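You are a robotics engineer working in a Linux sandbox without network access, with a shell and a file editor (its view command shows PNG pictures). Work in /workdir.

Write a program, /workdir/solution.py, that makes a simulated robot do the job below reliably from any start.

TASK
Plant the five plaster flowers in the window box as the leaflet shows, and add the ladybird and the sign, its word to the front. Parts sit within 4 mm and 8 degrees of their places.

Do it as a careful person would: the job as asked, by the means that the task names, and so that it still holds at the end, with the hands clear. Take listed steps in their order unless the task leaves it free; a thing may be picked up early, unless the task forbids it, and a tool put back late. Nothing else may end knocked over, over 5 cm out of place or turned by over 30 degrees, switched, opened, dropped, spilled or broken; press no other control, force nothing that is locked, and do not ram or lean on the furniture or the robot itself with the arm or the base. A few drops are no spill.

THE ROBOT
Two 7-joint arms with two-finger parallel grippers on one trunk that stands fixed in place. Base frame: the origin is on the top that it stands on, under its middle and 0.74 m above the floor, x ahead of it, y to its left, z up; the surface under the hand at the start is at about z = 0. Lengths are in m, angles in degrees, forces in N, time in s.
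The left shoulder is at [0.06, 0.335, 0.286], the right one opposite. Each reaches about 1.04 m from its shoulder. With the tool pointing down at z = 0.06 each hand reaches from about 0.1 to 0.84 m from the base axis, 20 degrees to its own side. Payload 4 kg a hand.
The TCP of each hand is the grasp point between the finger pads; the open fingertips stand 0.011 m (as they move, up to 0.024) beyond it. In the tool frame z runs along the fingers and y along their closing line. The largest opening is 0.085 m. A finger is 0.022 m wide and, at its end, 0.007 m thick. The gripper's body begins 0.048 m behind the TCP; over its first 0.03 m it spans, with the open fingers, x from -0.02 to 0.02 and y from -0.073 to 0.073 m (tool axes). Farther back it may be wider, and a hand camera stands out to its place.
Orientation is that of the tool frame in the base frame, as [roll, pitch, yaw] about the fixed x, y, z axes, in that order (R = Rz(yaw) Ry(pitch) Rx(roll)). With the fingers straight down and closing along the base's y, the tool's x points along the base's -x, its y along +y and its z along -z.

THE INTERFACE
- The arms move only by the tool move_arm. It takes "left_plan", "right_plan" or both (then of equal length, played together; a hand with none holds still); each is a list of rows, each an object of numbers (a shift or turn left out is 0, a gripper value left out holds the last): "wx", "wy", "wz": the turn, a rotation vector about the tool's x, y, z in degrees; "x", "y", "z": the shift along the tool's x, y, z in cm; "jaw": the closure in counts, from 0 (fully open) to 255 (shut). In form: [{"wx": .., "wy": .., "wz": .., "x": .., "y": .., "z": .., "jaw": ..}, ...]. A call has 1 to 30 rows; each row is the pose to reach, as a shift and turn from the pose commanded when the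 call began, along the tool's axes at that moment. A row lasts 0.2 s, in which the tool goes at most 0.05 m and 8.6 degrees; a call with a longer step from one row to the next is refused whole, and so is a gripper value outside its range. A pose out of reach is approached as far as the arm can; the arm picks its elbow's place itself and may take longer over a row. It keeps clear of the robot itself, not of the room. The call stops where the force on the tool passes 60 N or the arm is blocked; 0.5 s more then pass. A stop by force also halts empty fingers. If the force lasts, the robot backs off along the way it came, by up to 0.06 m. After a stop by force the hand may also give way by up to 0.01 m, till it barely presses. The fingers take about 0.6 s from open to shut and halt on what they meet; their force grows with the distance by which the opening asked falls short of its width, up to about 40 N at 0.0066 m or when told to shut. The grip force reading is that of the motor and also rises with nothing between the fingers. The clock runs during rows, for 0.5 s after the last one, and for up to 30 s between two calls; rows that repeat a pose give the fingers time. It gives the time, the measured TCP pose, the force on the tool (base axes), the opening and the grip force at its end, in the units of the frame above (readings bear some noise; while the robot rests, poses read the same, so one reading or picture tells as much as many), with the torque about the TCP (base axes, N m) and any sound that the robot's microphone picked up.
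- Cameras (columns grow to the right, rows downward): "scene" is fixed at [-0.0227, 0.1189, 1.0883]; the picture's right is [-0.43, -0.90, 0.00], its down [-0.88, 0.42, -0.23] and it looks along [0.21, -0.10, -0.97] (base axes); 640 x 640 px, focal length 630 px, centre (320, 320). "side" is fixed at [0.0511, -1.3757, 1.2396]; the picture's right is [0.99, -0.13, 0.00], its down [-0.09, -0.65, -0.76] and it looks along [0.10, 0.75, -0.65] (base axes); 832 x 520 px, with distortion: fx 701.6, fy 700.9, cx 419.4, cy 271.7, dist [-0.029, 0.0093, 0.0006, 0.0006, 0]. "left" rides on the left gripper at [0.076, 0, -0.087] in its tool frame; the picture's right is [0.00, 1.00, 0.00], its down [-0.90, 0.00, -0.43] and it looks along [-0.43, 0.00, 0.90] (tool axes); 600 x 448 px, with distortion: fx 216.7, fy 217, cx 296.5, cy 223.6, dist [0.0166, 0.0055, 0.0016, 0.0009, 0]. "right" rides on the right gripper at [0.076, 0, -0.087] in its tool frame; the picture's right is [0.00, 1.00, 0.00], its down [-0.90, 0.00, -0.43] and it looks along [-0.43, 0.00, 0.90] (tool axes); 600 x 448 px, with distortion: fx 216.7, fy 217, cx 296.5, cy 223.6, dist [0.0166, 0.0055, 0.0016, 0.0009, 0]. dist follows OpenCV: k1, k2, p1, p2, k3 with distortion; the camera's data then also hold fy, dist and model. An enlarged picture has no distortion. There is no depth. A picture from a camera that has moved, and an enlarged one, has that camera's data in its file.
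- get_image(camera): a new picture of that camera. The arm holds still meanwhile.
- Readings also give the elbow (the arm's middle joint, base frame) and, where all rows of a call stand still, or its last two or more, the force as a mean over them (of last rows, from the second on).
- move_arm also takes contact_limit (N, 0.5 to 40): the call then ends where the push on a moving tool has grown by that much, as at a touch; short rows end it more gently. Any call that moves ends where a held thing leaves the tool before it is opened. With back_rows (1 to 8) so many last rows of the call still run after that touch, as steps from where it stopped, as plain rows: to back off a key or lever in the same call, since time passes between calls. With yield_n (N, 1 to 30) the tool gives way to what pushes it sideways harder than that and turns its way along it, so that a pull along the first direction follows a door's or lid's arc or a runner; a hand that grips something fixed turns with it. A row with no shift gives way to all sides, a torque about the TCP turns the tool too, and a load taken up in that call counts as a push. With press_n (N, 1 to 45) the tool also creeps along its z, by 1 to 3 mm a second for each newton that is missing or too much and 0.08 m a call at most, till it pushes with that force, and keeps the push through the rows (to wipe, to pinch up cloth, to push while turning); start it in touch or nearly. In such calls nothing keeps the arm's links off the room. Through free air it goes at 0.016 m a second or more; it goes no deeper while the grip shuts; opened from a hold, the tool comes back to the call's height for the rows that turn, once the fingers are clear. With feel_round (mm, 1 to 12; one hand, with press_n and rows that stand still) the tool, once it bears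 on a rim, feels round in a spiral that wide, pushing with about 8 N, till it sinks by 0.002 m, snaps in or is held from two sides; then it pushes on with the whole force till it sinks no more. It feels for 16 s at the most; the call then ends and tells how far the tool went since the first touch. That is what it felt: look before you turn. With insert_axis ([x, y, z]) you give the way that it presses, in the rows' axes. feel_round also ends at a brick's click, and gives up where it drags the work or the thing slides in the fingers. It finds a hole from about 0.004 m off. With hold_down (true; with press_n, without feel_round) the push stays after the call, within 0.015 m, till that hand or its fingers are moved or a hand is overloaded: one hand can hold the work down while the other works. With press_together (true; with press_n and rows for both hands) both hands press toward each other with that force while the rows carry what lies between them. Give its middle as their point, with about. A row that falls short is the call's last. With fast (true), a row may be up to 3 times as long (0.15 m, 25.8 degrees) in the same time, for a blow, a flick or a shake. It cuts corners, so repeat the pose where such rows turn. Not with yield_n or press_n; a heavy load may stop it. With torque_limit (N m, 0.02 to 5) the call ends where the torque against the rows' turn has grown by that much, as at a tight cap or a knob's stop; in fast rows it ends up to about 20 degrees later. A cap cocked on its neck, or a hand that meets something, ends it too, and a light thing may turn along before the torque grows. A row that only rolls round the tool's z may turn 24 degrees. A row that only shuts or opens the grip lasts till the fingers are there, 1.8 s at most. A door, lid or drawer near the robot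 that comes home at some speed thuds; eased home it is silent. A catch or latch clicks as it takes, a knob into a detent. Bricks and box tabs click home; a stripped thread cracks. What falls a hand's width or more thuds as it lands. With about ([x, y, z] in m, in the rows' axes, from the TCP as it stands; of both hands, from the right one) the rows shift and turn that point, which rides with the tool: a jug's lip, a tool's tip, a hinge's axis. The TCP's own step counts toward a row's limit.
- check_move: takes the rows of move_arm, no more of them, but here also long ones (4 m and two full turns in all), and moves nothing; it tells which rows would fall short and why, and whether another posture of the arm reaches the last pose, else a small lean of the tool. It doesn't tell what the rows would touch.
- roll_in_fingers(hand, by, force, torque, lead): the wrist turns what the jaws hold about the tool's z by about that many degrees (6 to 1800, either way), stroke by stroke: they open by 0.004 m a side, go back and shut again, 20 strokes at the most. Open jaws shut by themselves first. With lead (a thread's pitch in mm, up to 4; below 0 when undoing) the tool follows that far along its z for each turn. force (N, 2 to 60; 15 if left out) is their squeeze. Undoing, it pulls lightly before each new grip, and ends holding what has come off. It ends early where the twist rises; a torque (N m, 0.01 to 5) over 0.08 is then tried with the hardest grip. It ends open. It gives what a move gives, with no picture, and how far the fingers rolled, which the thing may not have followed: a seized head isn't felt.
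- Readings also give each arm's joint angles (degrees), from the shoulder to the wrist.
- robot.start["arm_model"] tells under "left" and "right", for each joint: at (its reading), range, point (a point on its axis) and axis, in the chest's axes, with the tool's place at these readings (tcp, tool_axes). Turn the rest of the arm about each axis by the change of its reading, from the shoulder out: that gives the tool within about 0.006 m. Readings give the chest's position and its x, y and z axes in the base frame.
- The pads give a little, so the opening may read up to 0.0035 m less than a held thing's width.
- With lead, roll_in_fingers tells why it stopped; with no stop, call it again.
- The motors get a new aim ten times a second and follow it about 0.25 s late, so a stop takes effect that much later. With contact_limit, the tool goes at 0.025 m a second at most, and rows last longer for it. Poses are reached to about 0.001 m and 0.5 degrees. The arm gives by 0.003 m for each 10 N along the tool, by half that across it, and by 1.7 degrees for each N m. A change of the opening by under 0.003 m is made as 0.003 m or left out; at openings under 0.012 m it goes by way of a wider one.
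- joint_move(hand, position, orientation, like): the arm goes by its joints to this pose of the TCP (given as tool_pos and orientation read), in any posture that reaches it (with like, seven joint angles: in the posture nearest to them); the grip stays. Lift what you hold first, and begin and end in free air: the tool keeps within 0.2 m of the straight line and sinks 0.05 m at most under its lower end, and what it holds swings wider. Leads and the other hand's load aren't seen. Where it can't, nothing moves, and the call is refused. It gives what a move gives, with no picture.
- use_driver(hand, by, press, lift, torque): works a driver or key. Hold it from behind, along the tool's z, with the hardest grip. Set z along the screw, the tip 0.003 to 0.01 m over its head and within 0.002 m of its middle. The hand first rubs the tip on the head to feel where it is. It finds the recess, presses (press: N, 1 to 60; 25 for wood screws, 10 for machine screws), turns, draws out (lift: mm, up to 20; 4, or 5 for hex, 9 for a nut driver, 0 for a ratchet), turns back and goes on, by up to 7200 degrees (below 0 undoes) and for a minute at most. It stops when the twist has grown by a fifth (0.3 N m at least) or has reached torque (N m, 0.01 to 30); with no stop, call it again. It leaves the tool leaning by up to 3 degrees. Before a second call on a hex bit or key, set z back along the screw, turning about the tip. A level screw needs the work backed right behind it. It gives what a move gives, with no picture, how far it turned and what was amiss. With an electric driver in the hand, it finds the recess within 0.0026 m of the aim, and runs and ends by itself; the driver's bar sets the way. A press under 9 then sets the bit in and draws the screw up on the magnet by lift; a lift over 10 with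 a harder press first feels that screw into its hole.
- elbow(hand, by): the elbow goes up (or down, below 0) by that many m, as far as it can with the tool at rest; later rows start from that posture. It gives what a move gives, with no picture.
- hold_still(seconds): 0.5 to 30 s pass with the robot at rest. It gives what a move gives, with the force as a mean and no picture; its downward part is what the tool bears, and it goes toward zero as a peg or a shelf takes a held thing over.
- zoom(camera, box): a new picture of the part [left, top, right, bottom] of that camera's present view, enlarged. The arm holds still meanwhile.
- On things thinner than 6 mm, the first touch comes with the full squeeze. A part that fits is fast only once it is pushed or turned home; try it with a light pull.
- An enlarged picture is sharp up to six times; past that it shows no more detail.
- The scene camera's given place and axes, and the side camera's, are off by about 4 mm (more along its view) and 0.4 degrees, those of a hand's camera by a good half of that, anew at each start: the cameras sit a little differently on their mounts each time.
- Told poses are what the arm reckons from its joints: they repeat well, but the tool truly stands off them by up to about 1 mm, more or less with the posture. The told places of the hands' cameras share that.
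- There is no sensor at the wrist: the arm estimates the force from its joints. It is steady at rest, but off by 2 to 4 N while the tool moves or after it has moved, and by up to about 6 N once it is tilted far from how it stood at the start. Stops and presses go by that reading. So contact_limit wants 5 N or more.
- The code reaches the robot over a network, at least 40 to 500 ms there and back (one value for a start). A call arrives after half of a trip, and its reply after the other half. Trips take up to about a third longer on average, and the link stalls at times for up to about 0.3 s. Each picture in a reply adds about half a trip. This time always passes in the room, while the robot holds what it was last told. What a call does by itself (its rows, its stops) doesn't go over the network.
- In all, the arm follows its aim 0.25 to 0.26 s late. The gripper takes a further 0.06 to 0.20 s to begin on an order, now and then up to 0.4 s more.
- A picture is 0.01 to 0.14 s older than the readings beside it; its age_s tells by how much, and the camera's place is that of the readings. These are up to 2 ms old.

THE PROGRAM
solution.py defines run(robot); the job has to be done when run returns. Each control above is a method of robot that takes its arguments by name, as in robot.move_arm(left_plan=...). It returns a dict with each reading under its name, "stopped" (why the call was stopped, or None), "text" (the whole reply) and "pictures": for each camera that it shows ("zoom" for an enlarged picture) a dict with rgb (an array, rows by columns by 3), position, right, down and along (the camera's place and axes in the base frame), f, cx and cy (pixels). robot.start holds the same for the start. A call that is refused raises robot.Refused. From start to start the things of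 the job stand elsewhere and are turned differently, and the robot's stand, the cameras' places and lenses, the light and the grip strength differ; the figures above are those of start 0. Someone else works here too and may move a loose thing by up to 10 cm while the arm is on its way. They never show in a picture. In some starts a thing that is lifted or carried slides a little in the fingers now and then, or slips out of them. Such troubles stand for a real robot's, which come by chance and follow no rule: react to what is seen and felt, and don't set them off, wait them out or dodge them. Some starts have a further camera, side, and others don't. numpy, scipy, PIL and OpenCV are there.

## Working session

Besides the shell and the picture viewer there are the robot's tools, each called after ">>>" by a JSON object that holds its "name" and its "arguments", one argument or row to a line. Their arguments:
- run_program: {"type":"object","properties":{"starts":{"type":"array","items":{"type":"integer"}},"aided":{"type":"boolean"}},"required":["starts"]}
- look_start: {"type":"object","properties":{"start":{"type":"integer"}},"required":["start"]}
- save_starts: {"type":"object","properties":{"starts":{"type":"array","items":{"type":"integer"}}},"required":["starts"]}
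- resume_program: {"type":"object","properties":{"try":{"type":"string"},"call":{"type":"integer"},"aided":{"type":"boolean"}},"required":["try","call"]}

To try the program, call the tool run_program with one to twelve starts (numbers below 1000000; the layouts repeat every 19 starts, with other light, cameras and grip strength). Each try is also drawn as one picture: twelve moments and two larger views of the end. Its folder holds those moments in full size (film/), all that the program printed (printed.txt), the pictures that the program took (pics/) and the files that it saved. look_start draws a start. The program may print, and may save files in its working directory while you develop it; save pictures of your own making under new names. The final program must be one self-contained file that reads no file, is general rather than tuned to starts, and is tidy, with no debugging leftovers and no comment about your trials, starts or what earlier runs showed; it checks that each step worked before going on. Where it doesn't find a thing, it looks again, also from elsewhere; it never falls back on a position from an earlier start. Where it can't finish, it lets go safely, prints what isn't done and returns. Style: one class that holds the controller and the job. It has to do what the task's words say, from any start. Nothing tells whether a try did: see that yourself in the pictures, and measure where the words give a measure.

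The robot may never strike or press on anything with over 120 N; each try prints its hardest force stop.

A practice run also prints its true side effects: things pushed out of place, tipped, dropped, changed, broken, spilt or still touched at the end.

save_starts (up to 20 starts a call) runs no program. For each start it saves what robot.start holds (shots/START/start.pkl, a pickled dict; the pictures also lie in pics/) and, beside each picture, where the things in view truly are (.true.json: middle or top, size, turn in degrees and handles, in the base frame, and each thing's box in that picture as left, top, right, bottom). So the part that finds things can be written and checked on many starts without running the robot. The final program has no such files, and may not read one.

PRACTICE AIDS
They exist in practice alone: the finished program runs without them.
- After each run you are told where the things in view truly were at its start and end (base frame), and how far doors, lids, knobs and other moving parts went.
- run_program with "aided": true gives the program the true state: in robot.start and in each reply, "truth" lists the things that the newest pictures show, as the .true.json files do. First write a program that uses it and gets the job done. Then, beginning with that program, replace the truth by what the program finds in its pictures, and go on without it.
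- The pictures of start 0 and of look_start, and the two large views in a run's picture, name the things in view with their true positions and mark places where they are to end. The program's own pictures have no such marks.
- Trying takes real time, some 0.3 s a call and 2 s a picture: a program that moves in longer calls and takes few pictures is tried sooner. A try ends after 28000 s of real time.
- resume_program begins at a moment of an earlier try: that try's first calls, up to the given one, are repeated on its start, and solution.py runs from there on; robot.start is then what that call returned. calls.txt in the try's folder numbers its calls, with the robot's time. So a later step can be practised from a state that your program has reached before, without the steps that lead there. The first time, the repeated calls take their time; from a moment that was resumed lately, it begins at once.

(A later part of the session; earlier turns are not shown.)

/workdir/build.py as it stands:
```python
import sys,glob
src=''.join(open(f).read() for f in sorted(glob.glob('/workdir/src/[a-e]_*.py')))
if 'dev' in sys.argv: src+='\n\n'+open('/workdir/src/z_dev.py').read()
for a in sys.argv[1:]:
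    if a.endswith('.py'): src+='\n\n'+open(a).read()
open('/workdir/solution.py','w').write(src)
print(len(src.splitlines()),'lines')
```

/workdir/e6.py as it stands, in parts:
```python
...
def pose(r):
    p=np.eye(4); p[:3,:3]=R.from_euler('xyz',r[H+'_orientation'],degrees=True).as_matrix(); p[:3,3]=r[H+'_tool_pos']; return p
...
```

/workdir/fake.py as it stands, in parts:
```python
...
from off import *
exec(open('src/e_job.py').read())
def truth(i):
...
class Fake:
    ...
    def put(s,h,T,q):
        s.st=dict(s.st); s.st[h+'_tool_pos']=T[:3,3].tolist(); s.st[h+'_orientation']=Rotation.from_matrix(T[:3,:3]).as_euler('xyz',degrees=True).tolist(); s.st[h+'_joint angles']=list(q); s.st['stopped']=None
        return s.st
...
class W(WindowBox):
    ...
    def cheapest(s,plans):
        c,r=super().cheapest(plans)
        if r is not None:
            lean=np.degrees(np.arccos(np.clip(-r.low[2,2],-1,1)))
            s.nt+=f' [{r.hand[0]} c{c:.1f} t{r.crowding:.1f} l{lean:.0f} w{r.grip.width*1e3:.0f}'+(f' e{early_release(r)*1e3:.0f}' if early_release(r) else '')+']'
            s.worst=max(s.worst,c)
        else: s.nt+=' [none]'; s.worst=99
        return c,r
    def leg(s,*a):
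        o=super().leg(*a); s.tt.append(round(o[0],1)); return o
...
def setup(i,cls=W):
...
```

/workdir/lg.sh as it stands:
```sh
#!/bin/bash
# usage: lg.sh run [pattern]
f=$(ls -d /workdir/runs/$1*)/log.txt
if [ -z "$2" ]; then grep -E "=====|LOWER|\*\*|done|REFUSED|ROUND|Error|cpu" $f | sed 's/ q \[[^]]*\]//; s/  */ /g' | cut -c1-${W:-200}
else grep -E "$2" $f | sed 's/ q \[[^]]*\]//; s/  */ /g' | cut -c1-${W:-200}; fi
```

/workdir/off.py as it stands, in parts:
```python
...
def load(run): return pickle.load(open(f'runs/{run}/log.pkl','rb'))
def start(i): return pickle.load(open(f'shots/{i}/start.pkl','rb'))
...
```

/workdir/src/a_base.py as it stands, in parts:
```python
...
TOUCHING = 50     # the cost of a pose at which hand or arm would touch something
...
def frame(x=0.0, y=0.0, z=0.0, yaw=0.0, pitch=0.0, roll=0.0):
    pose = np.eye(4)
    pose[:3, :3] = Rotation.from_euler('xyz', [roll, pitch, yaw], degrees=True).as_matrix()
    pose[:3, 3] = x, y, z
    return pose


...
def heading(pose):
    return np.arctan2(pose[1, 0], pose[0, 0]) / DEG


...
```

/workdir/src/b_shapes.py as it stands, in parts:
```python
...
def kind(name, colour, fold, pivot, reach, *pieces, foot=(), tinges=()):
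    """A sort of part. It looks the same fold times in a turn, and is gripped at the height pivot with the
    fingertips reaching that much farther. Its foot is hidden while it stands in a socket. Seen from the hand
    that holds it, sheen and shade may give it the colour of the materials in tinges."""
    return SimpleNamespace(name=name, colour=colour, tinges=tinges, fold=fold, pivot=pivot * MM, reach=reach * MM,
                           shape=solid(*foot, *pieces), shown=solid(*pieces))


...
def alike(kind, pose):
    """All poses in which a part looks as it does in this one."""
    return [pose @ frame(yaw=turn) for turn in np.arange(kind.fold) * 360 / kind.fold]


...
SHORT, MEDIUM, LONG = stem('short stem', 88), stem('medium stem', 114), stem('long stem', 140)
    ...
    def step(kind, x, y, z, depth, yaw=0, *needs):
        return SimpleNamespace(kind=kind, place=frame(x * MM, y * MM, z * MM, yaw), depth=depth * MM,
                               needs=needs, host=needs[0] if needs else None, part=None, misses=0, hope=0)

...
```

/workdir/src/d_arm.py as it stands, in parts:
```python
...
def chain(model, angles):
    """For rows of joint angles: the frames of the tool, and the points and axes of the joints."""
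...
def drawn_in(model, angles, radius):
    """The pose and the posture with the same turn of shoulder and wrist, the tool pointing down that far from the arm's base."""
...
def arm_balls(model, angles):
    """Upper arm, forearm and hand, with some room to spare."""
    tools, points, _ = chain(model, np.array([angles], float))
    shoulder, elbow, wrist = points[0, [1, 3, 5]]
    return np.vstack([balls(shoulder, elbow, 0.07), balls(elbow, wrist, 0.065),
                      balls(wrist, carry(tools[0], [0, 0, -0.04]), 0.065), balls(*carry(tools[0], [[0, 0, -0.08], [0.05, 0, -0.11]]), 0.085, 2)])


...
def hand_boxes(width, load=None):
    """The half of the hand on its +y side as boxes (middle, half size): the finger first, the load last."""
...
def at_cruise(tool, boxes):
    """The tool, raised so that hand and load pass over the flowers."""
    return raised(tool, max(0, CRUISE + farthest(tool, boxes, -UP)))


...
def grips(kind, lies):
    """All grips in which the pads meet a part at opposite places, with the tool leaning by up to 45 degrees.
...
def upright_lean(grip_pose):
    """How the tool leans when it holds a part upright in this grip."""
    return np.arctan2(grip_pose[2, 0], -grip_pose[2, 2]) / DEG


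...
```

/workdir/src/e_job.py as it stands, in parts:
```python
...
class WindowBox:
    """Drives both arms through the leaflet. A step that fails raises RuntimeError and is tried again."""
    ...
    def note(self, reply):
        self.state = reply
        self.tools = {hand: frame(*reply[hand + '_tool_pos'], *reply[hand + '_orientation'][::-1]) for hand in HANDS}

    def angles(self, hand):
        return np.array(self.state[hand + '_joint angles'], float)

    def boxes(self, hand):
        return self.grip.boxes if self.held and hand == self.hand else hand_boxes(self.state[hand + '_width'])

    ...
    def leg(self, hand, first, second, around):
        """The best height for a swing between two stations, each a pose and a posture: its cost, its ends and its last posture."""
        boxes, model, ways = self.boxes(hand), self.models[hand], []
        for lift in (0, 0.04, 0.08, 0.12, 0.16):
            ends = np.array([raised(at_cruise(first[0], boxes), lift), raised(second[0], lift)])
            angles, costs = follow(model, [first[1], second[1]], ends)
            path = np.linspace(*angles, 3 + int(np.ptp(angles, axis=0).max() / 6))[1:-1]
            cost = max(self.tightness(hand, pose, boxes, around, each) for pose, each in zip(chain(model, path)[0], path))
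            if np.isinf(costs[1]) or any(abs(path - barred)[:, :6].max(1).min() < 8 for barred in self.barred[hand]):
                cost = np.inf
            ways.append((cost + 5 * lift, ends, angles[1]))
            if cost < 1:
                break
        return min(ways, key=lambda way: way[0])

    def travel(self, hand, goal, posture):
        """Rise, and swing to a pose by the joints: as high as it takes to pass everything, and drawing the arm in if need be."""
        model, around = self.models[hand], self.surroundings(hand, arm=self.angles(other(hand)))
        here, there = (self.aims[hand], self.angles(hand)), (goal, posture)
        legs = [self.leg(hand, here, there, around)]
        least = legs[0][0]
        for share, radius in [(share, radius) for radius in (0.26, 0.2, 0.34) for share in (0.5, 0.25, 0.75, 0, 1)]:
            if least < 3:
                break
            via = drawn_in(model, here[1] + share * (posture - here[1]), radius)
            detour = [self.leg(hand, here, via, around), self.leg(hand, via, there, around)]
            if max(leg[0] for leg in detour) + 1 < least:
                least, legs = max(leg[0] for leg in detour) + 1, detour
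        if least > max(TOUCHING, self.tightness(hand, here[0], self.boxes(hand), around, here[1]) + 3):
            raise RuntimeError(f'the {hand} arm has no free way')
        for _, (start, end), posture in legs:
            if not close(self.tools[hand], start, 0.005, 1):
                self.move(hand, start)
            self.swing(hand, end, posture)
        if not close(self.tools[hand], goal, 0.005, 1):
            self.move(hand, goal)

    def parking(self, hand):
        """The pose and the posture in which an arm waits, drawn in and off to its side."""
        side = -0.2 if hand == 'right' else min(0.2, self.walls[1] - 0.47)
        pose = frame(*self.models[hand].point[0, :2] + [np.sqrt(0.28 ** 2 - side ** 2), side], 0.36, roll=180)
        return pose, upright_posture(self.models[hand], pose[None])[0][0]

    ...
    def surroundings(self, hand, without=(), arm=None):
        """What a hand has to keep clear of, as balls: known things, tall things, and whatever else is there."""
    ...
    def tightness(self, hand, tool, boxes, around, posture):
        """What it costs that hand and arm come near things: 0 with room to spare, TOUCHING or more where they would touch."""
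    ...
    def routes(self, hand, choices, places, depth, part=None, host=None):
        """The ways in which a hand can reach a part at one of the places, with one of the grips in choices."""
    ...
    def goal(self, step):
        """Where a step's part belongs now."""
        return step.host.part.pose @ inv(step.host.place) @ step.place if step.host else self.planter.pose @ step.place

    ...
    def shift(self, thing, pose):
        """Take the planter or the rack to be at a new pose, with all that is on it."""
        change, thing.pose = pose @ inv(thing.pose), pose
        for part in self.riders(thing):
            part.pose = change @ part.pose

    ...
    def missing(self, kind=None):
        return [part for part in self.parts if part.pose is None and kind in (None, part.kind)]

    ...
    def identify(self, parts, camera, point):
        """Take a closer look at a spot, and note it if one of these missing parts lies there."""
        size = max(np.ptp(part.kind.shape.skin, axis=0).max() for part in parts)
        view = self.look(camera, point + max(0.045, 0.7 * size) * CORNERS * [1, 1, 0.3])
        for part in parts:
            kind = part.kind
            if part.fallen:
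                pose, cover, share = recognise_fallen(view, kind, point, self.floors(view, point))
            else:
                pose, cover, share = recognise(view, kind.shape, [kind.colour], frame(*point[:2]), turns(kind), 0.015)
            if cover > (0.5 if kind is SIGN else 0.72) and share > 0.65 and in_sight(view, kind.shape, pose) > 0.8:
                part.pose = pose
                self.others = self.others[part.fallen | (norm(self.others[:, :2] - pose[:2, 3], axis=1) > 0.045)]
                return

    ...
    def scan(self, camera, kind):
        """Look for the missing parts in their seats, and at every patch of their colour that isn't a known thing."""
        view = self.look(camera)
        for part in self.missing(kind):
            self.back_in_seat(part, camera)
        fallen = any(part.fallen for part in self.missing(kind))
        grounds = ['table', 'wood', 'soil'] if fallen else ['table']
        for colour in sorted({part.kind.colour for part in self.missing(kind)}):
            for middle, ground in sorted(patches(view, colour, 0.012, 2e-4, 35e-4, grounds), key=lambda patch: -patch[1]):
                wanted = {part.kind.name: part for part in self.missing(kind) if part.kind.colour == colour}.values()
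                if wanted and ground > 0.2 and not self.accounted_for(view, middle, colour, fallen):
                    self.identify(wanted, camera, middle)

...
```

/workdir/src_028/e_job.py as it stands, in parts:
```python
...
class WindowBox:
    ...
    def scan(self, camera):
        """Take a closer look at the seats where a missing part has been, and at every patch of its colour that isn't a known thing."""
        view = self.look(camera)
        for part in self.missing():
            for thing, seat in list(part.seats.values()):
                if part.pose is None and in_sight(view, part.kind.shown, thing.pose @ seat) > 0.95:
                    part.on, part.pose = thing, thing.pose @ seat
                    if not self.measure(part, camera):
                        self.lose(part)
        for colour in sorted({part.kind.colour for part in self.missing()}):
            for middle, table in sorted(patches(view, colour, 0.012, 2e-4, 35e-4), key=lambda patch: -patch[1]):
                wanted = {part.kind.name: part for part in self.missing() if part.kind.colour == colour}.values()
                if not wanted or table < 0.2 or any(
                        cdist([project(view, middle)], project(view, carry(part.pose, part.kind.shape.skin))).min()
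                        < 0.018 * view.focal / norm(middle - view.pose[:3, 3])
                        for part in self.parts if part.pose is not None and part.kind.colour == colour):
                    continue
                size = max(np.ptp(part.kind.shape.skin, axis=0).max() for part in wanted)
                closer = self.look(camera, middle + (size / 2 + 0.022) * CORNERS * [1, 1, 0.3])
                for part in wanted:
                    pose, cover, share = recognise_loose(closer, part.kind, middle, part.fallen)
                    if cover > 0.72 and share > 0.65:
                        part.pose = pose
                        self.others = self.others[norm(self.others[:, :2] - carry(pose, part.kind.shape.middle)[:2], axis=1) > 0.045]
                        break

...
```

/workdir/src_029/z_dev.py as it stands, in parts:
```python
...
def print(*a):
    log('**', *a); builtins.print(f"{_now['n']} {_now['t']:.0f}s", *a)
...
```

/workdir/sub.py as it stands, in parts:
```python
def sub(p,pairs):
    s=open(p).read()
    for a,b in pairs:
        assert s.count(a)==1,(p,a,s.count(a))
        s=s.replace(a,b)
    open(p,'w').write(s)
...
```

```bash
cd /workdir; cat off.py | head -30; sed -n 60,90p fake.py; awk '$1>=575 && $1<=588' runs/030_start1/log.txt | cut -c1-230; python - <<'EOF'
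import pickle, numpy as np, cv2, glob, re
exec(''.join(open(f).read() for f in sorted(glob.glob('src/[a-e]_*.py'))))
class R: pass
r=R(); r.start=pickle.load(open('shots/1/start.pkl','rb'))
w=WindowBox(r); print(w.walls)
w.shift(w.planter,frame(.3034,-.0229,0,-88.5)); w.shift(w.rack,frame(.2927,.2714,0,-68))
m=w.models['left']
for q in [[136,40,-2,133,39,51,6],[132,10,-6,121,29,87,30],[130,-15,-4,114,-1,81,8],[116,-16,6,92,8,88,-23]]:
    T=chain(m,np.array([q],float))[0][0]; a=w.surroundings('left')
    print(q,T[:3,3].round(3),w.tightness('left',T,hand_boxes(.024),a,q), arm_balls(m,q)[[8,15]].round(3))
EOF
```

```text
import pickle,numpy as np,cv2,os
exec(open('src/a_base.py').read()); exec(open('src/b_shapes.py').read()); exec(open('src/c_vision.py').read()); exec(open('src/d_arm.py').read())
np.set_printoptions(precision=3,suppress=True,linewidth=170)
from grid import grid
def load(run): return pickle.load(open(f'runs/{run}/log.pkl','rb'))
def start(i): return pickle.load(open(f'shots/{i}/start.pkl','rb'))
def gains(i,h): return white_balance(start(i)['pictures'][h]['rgb'])
def toolpose(st,h): return frame(*st[h+'_tool_pos'],*st[h+'_orientation'][::-1])
def overlay(view,items,scale=1):
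    im=view.rgb[...,::-1].copy()
    im=cv2.resize(im,None,fx=scale,fy=scale,interpolation=cv2.INTER_CUBIC)
    for shape,T,col in items:
        sp,n,_=border(view,shape,inv(view.pose)@T,col)
        for p in (sp+.5)*scale-.5: cv2.circle(im,tuple(np.int32(p*16)),12,(255,0,255) if col not in('pink','purple','red') else (0,255,255),-1,cv2.LINE_AA,4)
    return im
def ortho(view,T,size,res):
    X,Y=np.meshgrid(np.arange(-size[0]/2,size[0]/2,res)+res/2,-(np.arange(-size[1]/2,size[1]/2,res)+res/2))
    return sample(view.rgb,project(view,carry(T,np.stack([X,Y,0*X],-1))))[...,::-1].copy()
def ticks(im,size,res,step):
    for a in np.arange(-int(size[0]/2/step),int(size[0]/2/step)+1)*step:
        x=int(round((a+size[0]/2)/res-.5)); im[:,x:x+1]=im[:,x:x+1]//2+np.uint8([127,127,0]); cv2.putText(im,f'{a*1e3:.0f}',(x+2,12),0,0.35,(255,255,0))
    for a in np.arange(-int(size[1]/2/step),int(size[1]/2/step)+1)*step:
        y=int(round((size[1]/2-a)/res-.5)); im[y:y+1]=im[y:y+1]//2+np.uint8([127,127,0]); cv2.putText(im,f'{a*1e3:.0f}',(2,y-2),0,0.35,(255,255,0))
    return im
import json
from PIL import Image
def pic(run,name):
    d=json.load(open(f'runs/{run}/pics/{name}.json')); d['rgb']=np.array(Image.open(f'runs/{run}/pics/{name}.png').convert('RGB')); return d

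_mv=make_view
    rose=[p for p in w.parts if p.kind is ROSE][0]; best=(0,None)
    for v in w.views.values():
        for m,t in patches(v,'red',.012,4e-4,16e-4):
            if norm(m[:2]-rose.pose[:2,3])>.035 and t>.2:
                p,o,sh=recognise(v,LADYBIRD.shape,['red'],frame(*m[:2]),[0,90,180,270],.01)
                if o>best[0]: best=(o,p)
    [p for p in w.parts if p.kind is LADYBIRD][0].pose=best[1]
    w.map_others(list(w.views.values()))
    return f,w
if __name__=='__main__':
  for i in map(int,sys.argv[1:]):
    f,w=setup(i); t0=time.time(); print('== layout',i,'others',len(w.others),'lady',w.parts[6].pose[:2,3])
    for step in w.steps:
        w.nt=''; w.worst=0; w.carry_out(step)
        if w.worst>6 or len(sys.argv)==2: print(f'  {step.kind.name:13s}',w.nt)
    print(f'  cpu {time.time()-t0:.0f} sim {f.t:.0f}',[s.kind.name for s in w.steps if not s.part])
 576 1252.1   loose? long stem [229.3 119.9 9.7 y-75.6 lean88.0] tilt 92 cover 0.84 share 0.90 cpu 0.5
 576 1252.1 scan left ['long stem[229.3 119.9 9.7 y-75.6 lean88.0]'] missing []
 576 1252.1 plan 13.86 ('left', '[91.9 120.9 26.8 y179.6 lean45.0]', 'w 10 tight 0.45')
 577 1261.2     mv l [225.4 120.3 371.5] [180.0, -11.6, 179.8] q [ 36   0  -7  96  -8  93 138] F [0.3, 1.5, -0.6] w 23.6 0.1
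 578 1267.3     jm l [-88.6 195.8 489.7] [179.9, 0.2, -168.6] q [132 -13  -4  84  -1 110  33] F [0.6, -0.8, -0.3] w 23.6 0.2
 579 1269.3     mv l [-88.3 196.  329.8] [179.9, 0.3, -168.6] q [132 -15  -4 115  -1  81  33] F [0.5, -0.7, 0.7] w 23.6 0.1
 580 1271.7     jm l [ 49.6 120.7 277.9] [-179.9, 44.8, 179.8] q [134  10  -4 121  29  87  31] F [-1.5, 1.3, -1.2] w 23.6 0.0
 581 1274.5     mv l [ 49.7 121.3  79.3] [-179.8, 44.9, 179.7] q [136  40  -2 133  39  51   5] F [-0.8, -0.5, -1.6] w 23.6 0.1
 582 1274.5   loose? long stem [229.9 119.1 9.7 y-75.6 lean88.0] tilt 92 cover 0.85 share 0.87 cpu 0.7
 582 1274.5 measure long stem True [229.9 119.1 9.7 y-75.6 lean88.0] (0.1 0.8 -0.6 | -0.1 0.0 -0.0) []
 583 1276.2     jaw l [ 49.8 121.3  79.4] [-179.8, 44.8, 179.8] q [136  40  -2 133  39  51   5] F [-0.8, -0.4, -1.2] w 23.6 0.0
 584 1280.1     feel l [ 92.5 120.1  27. ] [-179.8, 44.8, 179.8] q [136  50   6 138  52  36  -4] F [-0.3, 0.5, -0.5] w 23.6 0.0
 585 1281.8     jaw l [ 92.5 120.1  26.9] [-179.8, 44.8, 179.8] q [136  50   6 138  52  36  -4] F [-0.3, 0.4, -0.7] w 10.0 20.5
 586 1282.8     mv l [ 92.5 120.1  37.1] [-179.8, 44.8, 179.8] q [136  48   6 138  51  38  -3] F [-0.5, 0.0, -0.8] w 10.0 20.6
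 587 1284.2     mv l [ 50.3 120.4  79.2] [-179.8, 44.8, 179.8] q [136  40  -2 133  39  51   6] F [-0.8, 0.3, -1.6] w 10.0 20.3
 587 1284.2 plan 0.24 ('left', '[304.6 -16.8 152.8 y-6.5 lean47.2]', 'w 10 tight 0.11')
 588 1290.1     mv l [ 49.6 120.3 277.8] [-179.8, 44.8, 179.8] q [132  10  -6 121  29  87  30] F [0.3, -2.1, -2.9] w 10.0 20.1
(np.float64(0.6960000000000007), np.float64(0.4800000000000011))
[136, 40, -2, 133, 39, 51, 6] [0.05  0.124 0.077] 0.012012840511281611 [[-0.131  0.138  0.608  0.065]
 [-0.168  0.123  0.296  0.065]]
[132, 10, -6, 121, 29, 87, 30] [0.053 0.124 0.277] 0.0 [[ 0.016  0.273  0.7    0.065]
 [-0.168  0.121  0.494  0.065]]
[130, -15, -4, 114, -1, 81, 8] [-0.085  0.191  0.333] 57.43252475843015 [[ 0.134  0.41   0.692  0.065]
 [-0.085  0.191  0.642  0.065]]
[116, -16, 6, 92, 8, 88, -23] [0.009 0.056 0.47 ] 78.44693884016658 [[0.115 0.431 0.69  0.065]
 [0.006 0.147 0.766 0.065]]
```

```bash
cd /workdir; cat > p2.py <<'EOF'
from fake import *
f,w=setup(1)
print(w.walls)
m=w.models['left']; q=np.array([136,40,-2,133,39,51,6.]); T=chain(m,q[None])[0][0]
w.note(f.put('left',T,q)); w.aims=dict(w.tools); w.hand='left'
pr=w.parking('right'); w.note(f.put('right',pr[0],pr[1])); w.aims=dict(w.tools); w.parked['right']=True
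part=w.parts[0]; part.on=None; part.pose=frame(.2299,.1191,.0097,-75.6)@frame(roll=-92)
print(part.pose.round(2))
gs=[g for g in grips(LONG,part.pose) if abs(abs(upright_lean(g.pose))-47.2)<1]
print(len(gs),[upright_lean(g.pose) for g in gs])
w.held=part; step=[s for s in w.steps if s.kind is LONG][0]
for g in gs:
    w.grip=g
    ends=w.routes('left',[g],alike(LONG,w.goal(step)),step.depth)
    c,r=WindowBox.cheapest(w,((0,[e]) for e in ends)); print(c,r.low[:3,3],heading(r.low),r.postures[0].round())
    around=w.surroundings('left',arm=w.angles('right')); here=(T,q); there=(r.high,r.postures[0])
    w.tt=[]
    print('direct',w.leg('left',here,there,around)[0],'here',w.tightness('left',T,g.boxes,around,q))
    for radius in (.26,.2,.34):
        for share in (.5,.25,.75,0,1):
            via=drawn_in(m,q+share*(there[1]-q),radius); a,b=w.leg('left',here,via,around),w.leg('left',via,there,around)
            print(radius,share,via[1].round(),round(a[0],1),round(b[0],1),b[1][1][2,3].round(2),b[2].round())
EOF
python p2.py
```

```text
(np.float64(0.6960000000000007), np.float64(0.4800000000000011))
[[ 0.25 -0.03  0.97  0.23]
 [-0.97 -0.01  0.25  0.12]
 [ 0.   -1.   -0.03  0.01]
 [ 0.    0.    0.    1.  ]]
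4 [np.float64(46.999999999999986), np.float64(-46.999999999999986), np.float64(46.999999999999986), np.float64(-46.999999999999986)]
0.13285862384588953 [ 0.341 -0.004  0.153] -134.0 [ 16.  28.   0.  84. -40.  93. 125.]
direct 96.46843933247142 here 54.27079254552264
0.26 0.5 [ 76.  -6.   0. 108.  -0.  78.  65.] 68.5 0.0 0.33 [ 16.  28.   0.  84. -40.  93. 125.]
0.26 0.25 [106.  -6.   0. 108.  -0.  78.  36.] 51.5 3.2 0.49 [ 16.  25.  -0.  60. -45. 114. 106.]
0.26 0.75 [ 46.  -6.   0. 108.  -0.  78.  95.] 70.9 0.0 0.33 [ 16.  28.   0.  84. -40.  93. 125.]
0.26 0 [136.  -6.   0. 108.  -0.  78.   6.] 0.0 89.2 0.41 [ 16.  25.  -0.  74. -42. 103. 116.]
0.26 1 [ 16.  -7.   0. 108.  -0.  78. 125.] 71.0 0.0 0.33 [ 16.  28.   0.  84. -40.  93. 125.]
0.2 0.5 [ 76. -15.   0. 115.  -0.  80.  66.] 65.7 3.6 0.49 [ 16.  25.  -0.  60. -45. 114. 106.]
0.2 0.25 [106. -15.   0. 115.  -0.  80.  36.] 50.8 55.8 0.49 [ 16.  25.  -0.  60. -45. 114. 106.]
0.2 0.75 [ 46. -15.   0. 115.  -0.  80.  95.] 62.2 0.0 0.33 [ 16.  28.   0.  84. -40.  93. 125.]
0.2 0 [136. -15.   0. 115.  -0.  80.   6.] 0.0 68.3 0.49 [ 16.  25.  -0.  60. -45. 114. 106.]
0.2 1 [ 16. -15.   0. 115.  -0.  80. 125.] 64.2 0.0 0.33 [ 16.  28.   0.  84. -40.  93. 125.]
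0.34 0.5 [76.  4.  0. 98.  0. 78. 65.] 85.2 0.0 0.33 [ 16.  28.   0.  84. -40.  93. 125.]
0.34 0.25 [106.   4.   0.  98.   0.  78.  36.] 88.9 58.0 0.49 [ 16.  25.  -0.  60. -45. 114. 106.]
0.34 0.75 [46.  4.  0. 98.  0. 78. 95.] 83.3 0.0 0.33 [ 16.  28.   0.  84. -40.  93. 125.]
0.34 0 [136.   4.   0.  98.   0.  78.   6.] 0.4 102.4 0.45 [ 16.  25.  -0.  68. -43. 108. 111.]
0.34 1 [ 16.   4.   0.  98.   0.  78. 125.] 80.5 0.0 0.33 [ 16.  28.   0.  84. -40.  93. 125.]
0.05862285124179437 [ 0.305 -0.026  0.153] -164.0 [92. 21.  0. 96. 44. 84. 59.]
direct 107.06418811020835 here 55.869476368359535
0.26 0.5 [114.  -6.   0. 108.  -0.  78.  32.] 3.1 69.8 0.49 [ 92.  16.   0.  73.  46. 104.  79.]
0.26 0.25 [125.  -6.   0. 108.  -0.  78.  19.] 0.0 84.2 0.49 [ 92.  16.   0.  73.  46. 104.  79.]
0.26 0.75 [103.  -6.   0. 108.  -0.  78.  46.] 1.8 3.4 0.49 [ 92.  16.   0.  73.  46. 104.  79.]
0.26 0 [136.  -6.   0. 108.  -0.  78.   6.] 0.0 87.6 0.49 [ 92.  16.   0.  73.  46. 104.  79.]
0.26 1 [ 92.  -6.   0. 108.  -0.  78.  59.] 3.1 0.6 0.33 [92. 21. -0. 96. 44. 84. 59.]
0.2 0.5 [114. -15.   0. 115.  -0.  80.  33.] 3.9 2.0 0.49 [ 92.  16.   0.  73.  46. 104.  79.]
0.2 0.25 [125. -15.   0. 115.  -0.  80.  19.] 1.3 2.9 0.49 [ 92.  16.   0.  73.  46. 104.  79.]
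0.2 0.75 [103. -15.   0. 115.  -0.  80.  46.] 56.3 3.2 0.49 [ 92.  16.   0.  73.  46. 104.  79.]
0.2 0 [136. -15.   0. 115.  -0.  80.   6.] 0.2 66.7 0.49 [ 92.  16.   0.  73.  46. 104.  79.]
0.2 1 [ 92. -15.   0. 115.  -0.  80.  59.] 61.9 4.0 0.49 [ 92.  16.   0.  73.  46. 104.  79.]
0.34 0.5 [114.   4.   0.  98.   0.  78.  32.] 90.8 89.6 0.37 [92. 19. -0. 91. 44. 89. 64.]
0.34 0.25 [125.   4.   0.  98.   0.  78.  19.] 83.0 96.3 0.49 [ 92.  16.   0.  73.  46. 104.  79.]
0.34 0.75 [103.   4.   0.  98.   0.  78.  46.] 86.5 1.6 0.49 [ 92.  16.   0.  73.  46. 104.  79.]
0.34 0 [136.   4.   0.  98.   0.  78.   6.] 0.6 103.9 0.49 [ 92.  16.   0.  73.  46. 104.  79.]
0.34 1 [92.  4.  0. 98.  0. 78. 59.] 66.9 0.0 0.33 [92. 21. -0. 96. 44. 84. 59.]Traceback (most recent call last):
  File "/workdir/p2.py", line 15, in <module>
    c,r=WindowBox.cheapest(w,((0,[e]) for e in ends)); print(c,r.low[:3,3],heading(r.low),r.postures[0].round())
                                                               ^^^^^
AttributeError: 'NoneType' object has no attribute 'low'
```

```bash
cd /workdir; W=200 ./lg.sh 030_start6 "DROP|\*\*|=====|loose\?|scan|done" | head -90
```

```text
 34 69.8 scan scene ['ladybird[346.0 -203.1 -0.0 y-86.9 lean0.0]', 'yellow daisy[155.9 36.0 0.0 y43.5 lean0.0]', 'purple bud[406.1 -194.8 -0.0 y172.9 lean0.0]', 'red rose[221.3 -175.6 0.0 y139.1 lean0
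 34 69.8 ===== ladybird x 88 cpu 13
 53 117.8 done ladybird (0.8 -0.2 0.0 | -0.1 0.0 -0.3)
 53 117.8 ===== sign x -60 cpu 20
 74 156.7 done sign (0.1 0.2 -0.1 | 0.0 -0.0 0.1)
 74 156.7 ===== long stem x 0 cpu 21
 86 179.8 DROP long stem [403.7 164.1 190.5 y0.3 lean11.9]
 91 185.3 ** long stem: it has left the fingers
 95 185.3 loose? long stem [421.8 164.6 9.7 y104.3 lean88.0] tilt 92 cover 0.80 share 0.90 cpu 0.5
 95 185.3 scan left ['long stem[421.8 164.6 9.7 y104.3 lean88.0]'] missing []
 95 185.3 ** long stem: it is out of reach
 99 185.3 loose? long stem [422.1 164.6 9.7 y104.3 lean88.0] tilt 92 cover 0.85 share 0.84 cpu 0.6
 99 185.3 scan left ['long stem[422.1 164.6 9.7 y104.3 lean88.0]'] missing []
 99 185.3 ** long stem: it is out of reach
 99 185.3 ===== medium stem x -60 cpu 25
 118 223.6 done medium stem (0.2 -0.2 0.1 | -0.2 -0.1 -1.5)
 118 223.6 ===== medium stem x 60 cpu 27
 137 258.2 done medium stem (0.1 -0.0 -0.2 | -0.0 -0.2 -0.3)
 137 258.2 ===== short stem x -120 cpu 28
 156 293.2 done short stem (0.1 -0.2 -0.2 | -0.2 -0.1 1.5)
 156 293.2 ===== short stem x 120 cpu 30
 168 314.8 DROP short stem [409.8 39.4 200.1 y-58.0 lean12.1]
 173 320.5 ** short stem: it has left the fingers
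 177 320.5 loose? short stem [515.3 180.2 4.9 y-105.6 lean85.9] tilt 86 cover 0.82 share 0.90 cpu 0.6
 177 320.5 scan left ['short stem[515.3 180.2 4.9 y-105.6 lean85.9]'] missing ['long stem']
 180 332.4 loose? short stem [425.4 164.4 4.9 y61.0 lean85.9] tilt 86 cover 0.82 share 0.87 cpu 0.7
 180 332.4 ** short stem: it lies otherwise than was thought
 182 335.3 loose? short stem [425.4 164.1 4.9 y60.5 lean85.9] tilt 86 cover 0.84 share 0.87 cpu 0.7
 198 364.2 loose? short stem [71.5 -162.8 4.9 y66.8 lean85.9] tilt 86 cover 0.83 share 0.96 cpu 0.7
 198 364.2 scan left ['short stem[71.5 -162.8 4.9 y66.8 lean85.9]'] missing ['long stem']
 202 373.6 loose? short stem [71.8 -162.5 10.3 y120.1 lean86.5] tilt 93 cover 0.73 share 0.94 cpu 0.7
 218 405.3 done short stem (-0.1 0.3 0.4 | -0.1 0.1 0.3)
 218 405.3 ===== leaf pair x -60 cpu 38
 229 425.2 DROP leaf pair [174.5 -66.4 189.3 y-128.3 lean29.9]
 234 430.8 ** leaf pair: it has left the fingers
 237 430.8 loose? leaf pair [174.5 -4.4 13.0 y-85.2 lean0.0] tilt 180 cover 0.95 share 1.00 cpu 1.1
 237 430.8 scan left ['leaf pair[174.5 -4.4 13.0 y-85.2 lean0.0]'] missing ['long stem']
 243 443.6 loose? leaf pair [174.8 -4.3 13.0 y-84.9 lean0.0] tilt 180 cover 0.90 share 0.95 cpu 1.0
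 258 476.9 loose? leaf pair [123.0 -78.1 -0.0 y117.1 lean0.0] tilt 0 cover 0.94 share 0.99 cpu 1.4
 258 476.9 scan left ['leaf pair[123.0 -78.1 -0.0 y117.1 lean0.0]'] missing ['long stem']
 262 491.8 loose? leaf pair [123.2 -77.4 0.0 y117.3 lean0.0] tilt 0 cover 0.96 share 1.00 cpu 1.3
 278 521.5 done leaf pair (0.4 0.2 0.1 | 0.2 -0.1 0.3)
 278 521.5 ===== leaf pair x 60 cpu 48
 297 559.4 done leaf pair (-0.1 0.4 -0.2 | 0.2 -0.0 -0.0)
 297 559.4 ===== leaf pair x -120 cpu 49
 316 601.4 done leaf pair (0.3 0.2 -0.2 | -0.1 0.4 0.1)
 316 601.4 ===== leaf pair x 120 cpu 52
 337 642.3 ** leaf pair: it did not go in
 346 656.7 ** leaf pair: it did not go in
 355 671.1 ** leaf pair: it did not go in
 364 685.5 ** leaf pair: it did not go in
 373 699.9 ** leaf pair: it did not go in
 381 713.1 ** leaf pair: it did not go in
 390 727.5 ** leaf pair: it did not go in
 399 741.9 ** leaf pair: it did not go in
 407 755.3 ** leaf pair: it did not go in
 416 769.8 ** leaf pair: it did not go in
 416 769.8 ===== yellow daisy x -120 cpu 57
 428 795.2 ** yellow daisy: it is not where it was
 430 795.2 scan right ['yellow daisy[166.7 90.2 -0.0 y43.9 lean0.0]'] missing ['long stem']
 450 830.1 done yellow daisy (0.1 0.5 -0.2 | -0.5 0.2 0.0)
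 450 830.1 ===== purple bud x -60 cpu 60
 470 865.2 done purple bud (-0.3 0.5 0.1 | -0.4 0.0 -0.3)
 470 865.2 ===== blue star x 60 cpu 62
 480 885.2 DROP blue star [416.6 -66.4 192.8 y114.3 lean0.4]
 485 890.6 ** blue star: it has left the fingers
 488 890.6 loose? blue star [424.5 -191.5 17.6 y19.2 lean90.0] tilt 90 cover 0.94 share 0.99 cpu 2.2
 488 890.6 scan right ['blue star[424.5 -191.5 17.6 y19.2 lean90.0]'] missing ['long stem']
 491 900.3 loose? blue star [424.6 -192.2 17.6 y19.1 lean90.0] tilt 90 cover 0.96 share 1.00 cpu 2.6
 507 934.3 loose? blue star [319.4 -241.1 0.0 y30.8 lean0.0] tilt 0 cover 0.96 share 1.00 cpu 2.4
 507 934.3 scan right ['blue star[319.4 -241.1 0.0 y30.8 lean0.0]'] missing ['long stem']
 512 951.6 loose? blue star [320.7 -240.5 -0.0 y30.8 lean0.0] tilt 0 cover 0.96 share 1.00 cpu 2.4
 528 980.2 done blue star (-0.2 0.4 -0.2 | -0.1 -0.4 -0.0)
 528 980.2 ===== long stem x 0 cpu 75
 531 980.2 loose? long stem [434.9 -42.0 41.5 y-101.0 lean56.0] tilt 124 cover 0.57 share 0.69 cpu 1.1
 531 980.2 scan left [] missing ['long stem']
 534 980.2 scan scene [] missing ['long stem']
 538 980.2 scan side [] missing ['long stem']
 542 988.8 scan scene [] missing ['long stem']
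 545 988.8 scan side [] missing ['long stem']
 549 996.3 scan right [] missing ['long stem']
 553 1003.6 scan right [] missing ['long stem']
 556 1018.9 scan right [] missing ['long stem']
 561 1024.8 scan right [] missing ['long stem']
 565 1029.8 loose? long stem [386.3 -85.2 19.1 y0.6 lean0.7] tilt 1 cover 0.67 share 0.85 cpu 0.6
 565 1029.8 scan right [] missing ['long stem']
 567 1037.1 scan right [] missing ['long stem']
 571 1049.5 loose? long stem [432.3 -43.6 8.0 y-114.5 lean81.4] tilt 99 cover 0.48 share 0.54 cpu 1.0
 571 1049.5 scan right [] missing ['long stem']
 576 1062.9 loose? long stem [387.4 -105.6 0.0 y-0.6 lean0.0] tilt 0 cover 0.66 share 0.58 cpu 0.6
```

```bash
cd /workdir; W=200 ./lg.sh 030_start13 "DROP|\*\*|=====|loose\?|scan|done" | head -70; ls runs/030_start13/ov | head -60 | tr '\n' ' '
```

```text
 33 73.4 scan scene ['ladybird[253.7 -306.6 -0.0 y177.1 lean0.0]', 'yellow daisy[76.4 -235.0 0.0 y8.9 lean0.0]', 'purple bud[408.7 -274.2 -0.0 y-13.5 lean0.0]', 'red rose[128.5 -30.8 0.0 y8.1 lean0.0]
 33 73.4 ===== ladybird x 88 cpu 15
 44 108.5 DROP ladybird [278.1 -192.8 192.9 y-146.2 lean4.6]
 49 114.3 ** ladybird: it has left the fingers
 52 114.3 loose? ladybird [278.0 -155.6 15.5 y-80.3 lean90.0] tilt 90 cover 0.95 share 0.91 cpu 4.4
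 52 114.3 scan left ['ladybird[278.0 -155.6 15.5 y-80.3 lean90.0]'] missing []
 55 126.9 loose? ladybird [278.1 -155.5 15.5 y-80.2 lean90.0] tilt 90 cover 0.95 share 0.84 cpu 4.6
 69 155.6 scan left [] missing ['ladybird']
 71 155.6 scan scene [] missing ['ladybird']
 74 155.6 loose? ladybird [353.4 -403.7 -4.5 y155.0 lean28.0] tilt 28 cover 0.72 share 0.47 cpu 4.3
 75 155.6 scan side [] missing ['ladybird']
 79 175.1 scan scene [] missing ['ladybird']
 82 175.1 loose? ladybird [353.6 -403.6 -4.7 y154.1 lean27.9] tilt 28 cover 0.72 share 0.46 cpu 4.8
 83 175.1 scan side [] missing ['ladybird']
 87 191.9 loose? ladybird [328.6 -462.7 -0.0 y0.8 lean0.0] tilt 0 cover 0.67 share 0.55 cpu 4.3
 87 191.9 scan right [] missing ['ladybird']
 90 202.6 scan right [] missing ['ladybird']
 94 218.0 scan right [] missing ['ladybird']
 98 228.3 scan right [] missing ['ladybird']
 102 236.0 loose? ladybird [312.6 -450.1 7.3 y139.7 lean84.3] tilt 96 cover 0.75 share 0.54 cpu 4.4
 102 236.0 scan right [] missing ['ladybird']
 105 246.8 loose? ladybird [330.1 -446.0 17.4 y-6.0 lean90.0] tilt 90 cover 0.86 share 0.47 cpu 4.2
 105 246.8 scan right [] missing ['ladybird']
 108 263.7 scan right [] missing ['ladybird']
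 112 276.2 scan left [] missing ['ladybird']
 115 282.5 scan left [] missing ['ladybird']
 118 297.8 scan left [] missing ['ladybird']
 121 304.0 scan left [] missing ['ladybird']
 124 308.3 scan left [] missing ['ladybird']
 126 312.2 scan left [] missing ['ladybird']
 131 320.7 loose? ladybird [348.5 -465.7 21.5 y-51.2 lean13.2] tilt 167 cover 0.57 share 0.47 cpu 3.7
 131 320.7 scan right [] missing ['ladybird']
 135 330.9 scan right [] missing ['ladybird']
 138 344.4 scan left [] missing ['ladybird']
 141 349.9 scan left [] missing ['ladybird']
 144 356.7 scan right [] missing ['ladybird']
 147 362.3 scan right [] missing ['ladybird']
 147 362.3 ** ladybird: it is nowhere to be seen
 150 368.6 scan scene [] missing ['ladybird']
 153 368.6 loose? ladybird [353.6 -403.6 -4.6 y153.9 lean28.0] tilt 28 cover 0.72 share 0.46 cpu 4.4
 154 368.6 scan side [] missing ['ladybird']
 158 386.6 loose? ladybird [328.2 -462.4 -0.0 y8.6 lean0.0] tilt 0 cover 0.67 share 0.58 cpu 3.4
 158 386.6 scan right [] missing ['ladybird']
 161 396.3 scan right [] missing ['ladybird']
 165 411.6 scan right [] missing ['ladybird']
 169 421.8 scan right [] missing ['ladybird']
 173 428.8 loose? ladybird [313.2 -450.2 6.9 y140.2 lean84.5] tilt 96 cover 0.75 share 0.54 cpu 4.2
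 173 428.8 scan right [] missing ['ladybird']
 176 439.3 loose? ladybird [330.2 -446.2 17.4 y-5.7 lean90.0] tilt 90 cover 0.87 share 0.46 cpu 4.5
 176 439.3 scan right [] missing ['ladybird']
 179 456.4 scan right [] missing ['ladybird']
 183 468.9 scan left [] missing ['ladybird']
 186 475.4 scan left [] missing ['ladybird']
 189 490.8 scan left [] missing ['ladybird']
 192 497.2 scan left [] missing ['ladybird']
 195 501.5 scan left [] missing ['ladybird']
 197 505.5 scan left [] missing ['ladybird']
 202 514.1 loose? ladybird [348.0 -465.8 21.4 y-50.8 lean12.7] tilt 167 cover 0.56 share 0.47 cpu 4.0
 202 514.1 scan right [] missing ['ladybird']
 206 524.5 scan right [] missing ['ladybird']
 209 538.4 scan left [] missing ['ladybird']
 212 544.1 scan left [] missing ['ladybird']
 215 550.6 scan right [] missing ['ladybird']
 218 556.2 scan right [] missing ['ladybird']
 218 556.2 ** ladybird: it is nowhere to be seen
 218 556.2 ===== sign x -60 cpu 134
 238 592.9 done sign (0.1 -0.4 0.1 | -0.0 -0.0 -0.2)
 238 592.9 ===== long stem x 0 cpu 135
 250 614.1 DROP long stem [362.1 318.0 189.8 y36.5 lean12.0]
 255 619.6 ** long stem: it has left the fingers
0033_scan.jpg 0037_measure.jpg 0051_measure.jpg 0052_loose1.jpg 0055_loose2.jpg 0071_measure.jpg 0071_scan.jpg 0073_measure.jpg 0074_loose3.jpg 0075_scan.jpg 0079_measure.jpg 0079_scan.jpg 0081_measure.jpg 0082_loose4.jpg 0083_scan.jpg 0086_measure.jpg 0087_loose5.jpg 0090_measure.jpg 0090_scan.jpg 0093_measure.jpg 0094_scan.jpg 0097_measure.jpg 0098_scan.jpg 0101_measure.jpg 0102_loose6.jpg 0105_loose7.jpg 0108_measure.jpg 0108_scan.jpg 0112_measure.jpg 0112_scan.jpg 0115_measure.jpg 0115_scan.jpg 0118_measure.jpg 0118_scan.jpg 0121_measure.jpg 0121_scan.jpg 0124_measure.jpg 0124_scan.jpg 0130_measure.jpg 0131_loose8.jpg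 0134_measure.jpg 0135_scan.jpg 0141_measure.jpg 0141_scan.jpg 0147_measure.jpg 0147_scan.jpg 0150_measure.jpg 0150_scan.jpg 0152_measure.jpg 0153_loose9.jpg 0154_scan.jpg 0157_measure.jpg 0158_loose10.jpg 0161_measure.jpg 0161_scan.jpg 0164_measure.jpg 0165_scan.jpg 0168_measure.jpg 0169_scan.jpg 0172_measure.jpg 
```

```bash
cd /workdir; awk '$1>=52 && $1<=69' runs/030_start13/log.txt | sed 's/ q \[[^]]*\]//; s/  */ /g' | cut -c1-200; python - <<'EOF'
import cv2,glob,numpy as np
fs=['runs/030_start13/ov/0055_loose2.jpg']+sorted(glob.glob('runs/030_start13/pics/*'))
names=[f for f in fs if f.endswith('.png')]
print(names[18:34])
EOF
```

```text
 52 114.3 loose? ladybird [278.0 -155.6 15.5 y-80.3 lean90.0] tilt 90 cover 0.95 share 0.91 cpu 4.4
 52 114.3 scan left ['ladybird[278.0 -155.6 15.5 y-80.3 lean90.0]'] missing []
 52 114.3 plan 29.96 ('left', '[283.4 -154.6 32.3 y9.7 lean15.0]', 'w 34 tight 2.38')
 53 124.7 jm l [ 268. -157.5 220.7] [-179.9, -15.2, 9.6] F [2.4, -1.2, -2.2] w 44.5 0.1
 54 126.9 mv l [ 268. -157.3 100. ] [-179.9, -15.2, 9.6] F [1.3, -0.8, 0.0] w 44.5 0.1
 55 126.9 loose? ladybird [278.1 -155.5 15.5 y-80.2 lean90.0] tilt 90 cover 0.95 share 0.84 cpu 4.6
 55 126.9 measure ladybird True [278.1 -155.5 15.5 y-80.2 lean90.0] (-0.0 0.1 0.2 | -0.1 -0.0 0.0) []
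 56 133.1 jaw l [ 268.1 -157.4 100.3] [-179.9, -15.2, 9.6] F [1.2, -1.2, 0.1] w 48.4 0.0
 57 136.9 feel l [ 283.1 -154.5 31.6] [-179.9, -15.2, 9.6] F [1.0, -1.0, -0.1] w 48.4 0.0
 58 138.1 jaw l [ 283.5 -154.7 31.9] [-179.9, -15.2, 9.6] F [0.5, -1.0, -0.5] w 33.9 32.4
 59 139.2 mv l [ 283.7 -154.2 42.1] [-179.9, -15.2, 9.6] F [0.9, -1.3, -2.4] w 33.9 32.2
 60 140.4 mv l [ 268.4 -157.4 100.8] [-179.9, -15.2, 9.6] F [1.6, -0.4, -3.4] w 33.9 32.3
 60 140.4 plan inf None
 60 140.4 plan 0.08 ('left', '[153.0 -160.1 32.4 y0.0 lean25.2]', 'w 34 tight 0.00')
 61 142.3 mv l [ 268.1 -157.3 220.4] [-179.9, -15.2, 9.6] F [0.9, -3.8, -2.1] w 33.9 32.7
 62 144.1 jm l [ 127.2 -159.8 220.4] [-179.8, -25.4, -0.1] F [3.8, -2.3, -3.0] w 33.9 33.0
 63 146.3 mv l [ 127.7 -159.9 96.6] [-179.8, -25.3, -0.1] F [2.1, -1.7, -0.1] w 33.9 32.3
 64 149.7 feel l [ 152.8 -160.1 42.4] [-179.8, -25.3, -0.1] F [1.9, -1.9, -2.3] w 33.9 32.4
 65 152.3 feel l [ 153. -160.2 32.6] [-179.8, -25.3, -0.1] F [3.3, -1.2, -1.4] w 33.9 32.8 stopped in row 10 (left hand): TOUCH
 65 152.3 LOWER True off (-0.2 -0.1 0.1 | 0.1 -0.1 0.2) early 0.0
 66 153.3 jaw l [ 153. -160.2 32.5] [-179.8, -25.3, -0.1] F [3.2, -1.2, -1.8] w 47.9 0.0
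 67 154.3 mv l [ 153.2 -159.9 42.1] [-179.8, -25.3, -0.1] F [3.3, -2.9, -3.9] w 47.9 0.1
 68 155.6 mv l [ 127.7 -159.7 96.7] [-179.8, -25.3, -0.1] F [2.9, -2.5, -2.2] w 47.9 0.0
 69 155.6 scan left [] missing ['ladybird']
['runs/030_start13/pics/037_zoom.png', 'runs/030_start13/pics/038_zoom.png', 'runs/030_start13/pics/039_zoom.png', 'runs/030_start13/pics/040_zoom.png', 'runs/030_start13/pics/041_zoom.png', 'runs/030_start13/pics/042_zoom.png', 'runs/030_start13/pics/043_zoom.png', 'runs/030_start13/pics/045_zoom.png', 'runs/030_start13/pics/050_zoom.png', 'runs/030_start13/pics/067_left.png', 'runs/030_start13/pics/068_zoom.png', 'runs/030_start13/pics/069_zoom.png', 'runs/030_start13/pics/073_zoom.png', 'runs/030_start13/pics/090_left.png', 'runs/030_start13/pics/091_scene.png', 'runs/030_start13/pics/092_zoom.png']
```

```bash
cd /workdir; cp -r src src_030; python - <<'EOF'
from sub import sub
sub('src/e_job.py',[
("""            if np.isinf(costs[1]) or any(abs(path - barred)[:, :6].max(1).min() < 8 for barred in self.barred[hand]):
                cost = np.inf
""","""            barred = any(abs(path - posture)[:, :6].max(1).min() < 8 for posture in self.barred[hand])
            if barred or np.isinf(costs[1]) or lift and np.isinf(costs[0]):
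                cost = np.inf
"""),
("""        if least > max(TOUCHING, self.tightness(hand, here[0], self.boxes(hand), around, here[1]) + 3):
""","""        boxes = self.boxes(hand)
        if least > max(TOUCHING, self.tightness(hand, at_cruise(here[0], boxes), boxes, around, here[1]) + 3):
"""),
("""                wanted = {part.kind.name: part for part in self.missing(kind) if part.kind.colour == colour}.values()
""","""                wanted = {part.kind.name: part for part in self.missing() if part.kind.colour == colour}.values()
"""),
("""        \"\"\"Take a closer look at a spot, and note it if one of these missing parts lies there.\"\"\"
""","""        \"\"\"Take a closer look at a spot, and note it if one of these missing parts lies there. The longest stem is tried first.\"\"\"
"""),
])
EOF
python fake.py 0 1 2 3 4 5 6 7 8 2>&1 | cut -c1-200 > f1.txt & python fake.py 9 10 11 12 13 14 15 16 17 18 2>&1 | cut -c1-200 > f2.txt; wait; cat f1.txt f2.txt
```

```text
== layout 0 others 9878 lady [ 0.328 -0.317]
  cpu 17 sim 474 []
== layout 1 others 9745 lady [ 0.314 -0.334]
  leaf pair      [l c6.7 t2.6 l15 w56] [l c0.9 t0.9 l15 w57]
  leaf pair      [l c9.6 t1.9 l30 w21] [none] ASIDE [l c10.0 t0.0 l30 w21] [l c1.0 t0.0 l0 w21] [l c0.9 t0.8 l0 w21]
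  cpu 19 sim 477 []
== layout 2 others 11942 lady [ 0.246 -0.266]
  cpu 19 sim 452 []
== layout 3 others 17459 lady [ 0.211 -0.39 ]
      travel left [-10.  21. -45.  97.  16.  69. 141.] [  8.  -4.   0. 101.   0.  83.  -8.] 54.4 53.3 0.0 52.3 0.9 54.0 0.1 54.4 61.3 54.3 0.1 52.6 0.1 51.2 0.2
      travel right [ 17.  37.  -0.  98. -11.  73. -16.] [  79.   42.    0.   61.    0.   77. -101.] 71.2 0.0 3.2 0.0 55.6 0.0 1.1
      travel right [  79.   45.   -0.   68.    0.   67. -101.] [ 49.  18.   0. 102.   0.  60. -50.] 54.2 1.1 0.0
  cpu 33 sim 491 []
== layout 4 others 11894 lady [ 0.357 -0.327]
      travel left [  10.   19.   38.   82.  -12.   82. -152.] [-12.  -4.   0. 101.   0.  83.  12.] 59.3 50.5 0.0 0.4 0.0
  leaf pair      [l c10.2 t6.3 l15 w56] [l c1.2 t0.9 l15 w57]
  cpu 21 sim 498 []
== layout 5 others 8950 lady [ 0.295 -0.219]
      travel right [-46.  -4.   0. 101.  -0.  83.  46.] [ 78.  46.   0.  52.  -0.  81. -67.] 76.2 0.0 69.8 0.0 73.7 0.0 56.0 0.0 75.2 0.0 0.1
      travel right [100.  39.   0.  91.  -0.  49. -13.] [66. 30.  0. 84. -0. 66. 61.] 57.7 0.0 0.0
  cpu 24 sim 530 []
== layout 6 others 11968 lady [ 0.343 -0.203]
  cpu 21 sim 467 []
== layout 7 others 12534 lady [ 0.216 -0.138]
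  cpu 21 sim 504 []
== layout 8 others 13263 lady [ 0.158 -0.296]
  cpu 29 sim 457 []
== layout 9 others 9586 lady [ 0.182 -0.256]
      travel left [  26.   30.   58.   87.  -26.   78. -146.] [  76.   31.    0.   83.   -5.   52. -162.] 6.0 0.0 0.0
  cpu 19 sim 479 []
== layout 10 others 12042 lady [ 0.171 -0.155]
  cpu 19 sim 497 []
== layout 11 others 12140 lady [ 0.337 -0.195]
      travel left [-44.  27. -62.  88.  24.  80. 160.] [-11.  -4.   0. 101.  -0.  83.  11.] 61.9 56.7 1.8 71.6 77.2 59.9 0.0 104.7 106.5 61.5 0.0 53.9 0.0 52.6 1.8
  leaf pair      [r c6.2 t0.9 l30 w21] [r c2.5 t2.4 l30 w21]
  leaf pair      [r c9.2 t0.2 l15 w56] [none] ASIDE [r c10.1 t0.0 l15 w57] [r c1.0 t0.0 l0 w21] [r c0.9 t0.8 l0 w21]
  cpu 27 sim 505 []
== layout 12 others 12147 lady [ 0.314 -0.286]
  cpu 18 sim 492 []
== layout 13 others 9687 lady [ 0.321 -0.437]
  cpu 18 sim 483 []
== layout 14 others 10220 lady [ 0.248 -0.115]
  leaf pair      [r c6.6 t1.2 l15 w21] [r c3.3 t3.2 l15 w21]
      travel left [-46.  -4.   0. 101.   0.  83.  46.] [-128.    6.    0.  125.  -11.   78.  -17.] 61.9 54.5 52.7 0.0 1.2
      travel left [-128.   27.   -0.  136.  -15.   46.   -9.] [ 54.  42.   0.  67.   6. 101.  12.] 135.3 53.9 0.0 51.8 63.2 56.6 0.0 0.0 119.0 58.2 0.0 0.3 0.0
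      travel right [  67.   54.   -0.   41.    0.   85. -154.] [ 94.  25.   0.  92.   5.  48. 163.] 107.4 0.0 0.0
  cpu 26 sim 525 []
== layout 15 others 13484 lady [ 0.233 -0.083]
  cpu 21 sim 512 []
== layout 16 others 11034 lady [ 0.272 -0.329]
  cpu 19 sim 493 []
== layout 17 others 10885 lady [ 0.234 -0.252]
  cpu 20 sim 516 []
== layout 18 others 11623 lady [ 0.242 -0.291]
  cpu 19 sim 489 []
```

```bash
cd /workdir; python build.py dev; grep -c "_drop" solution.py
```

```text
1664 lines
0
```

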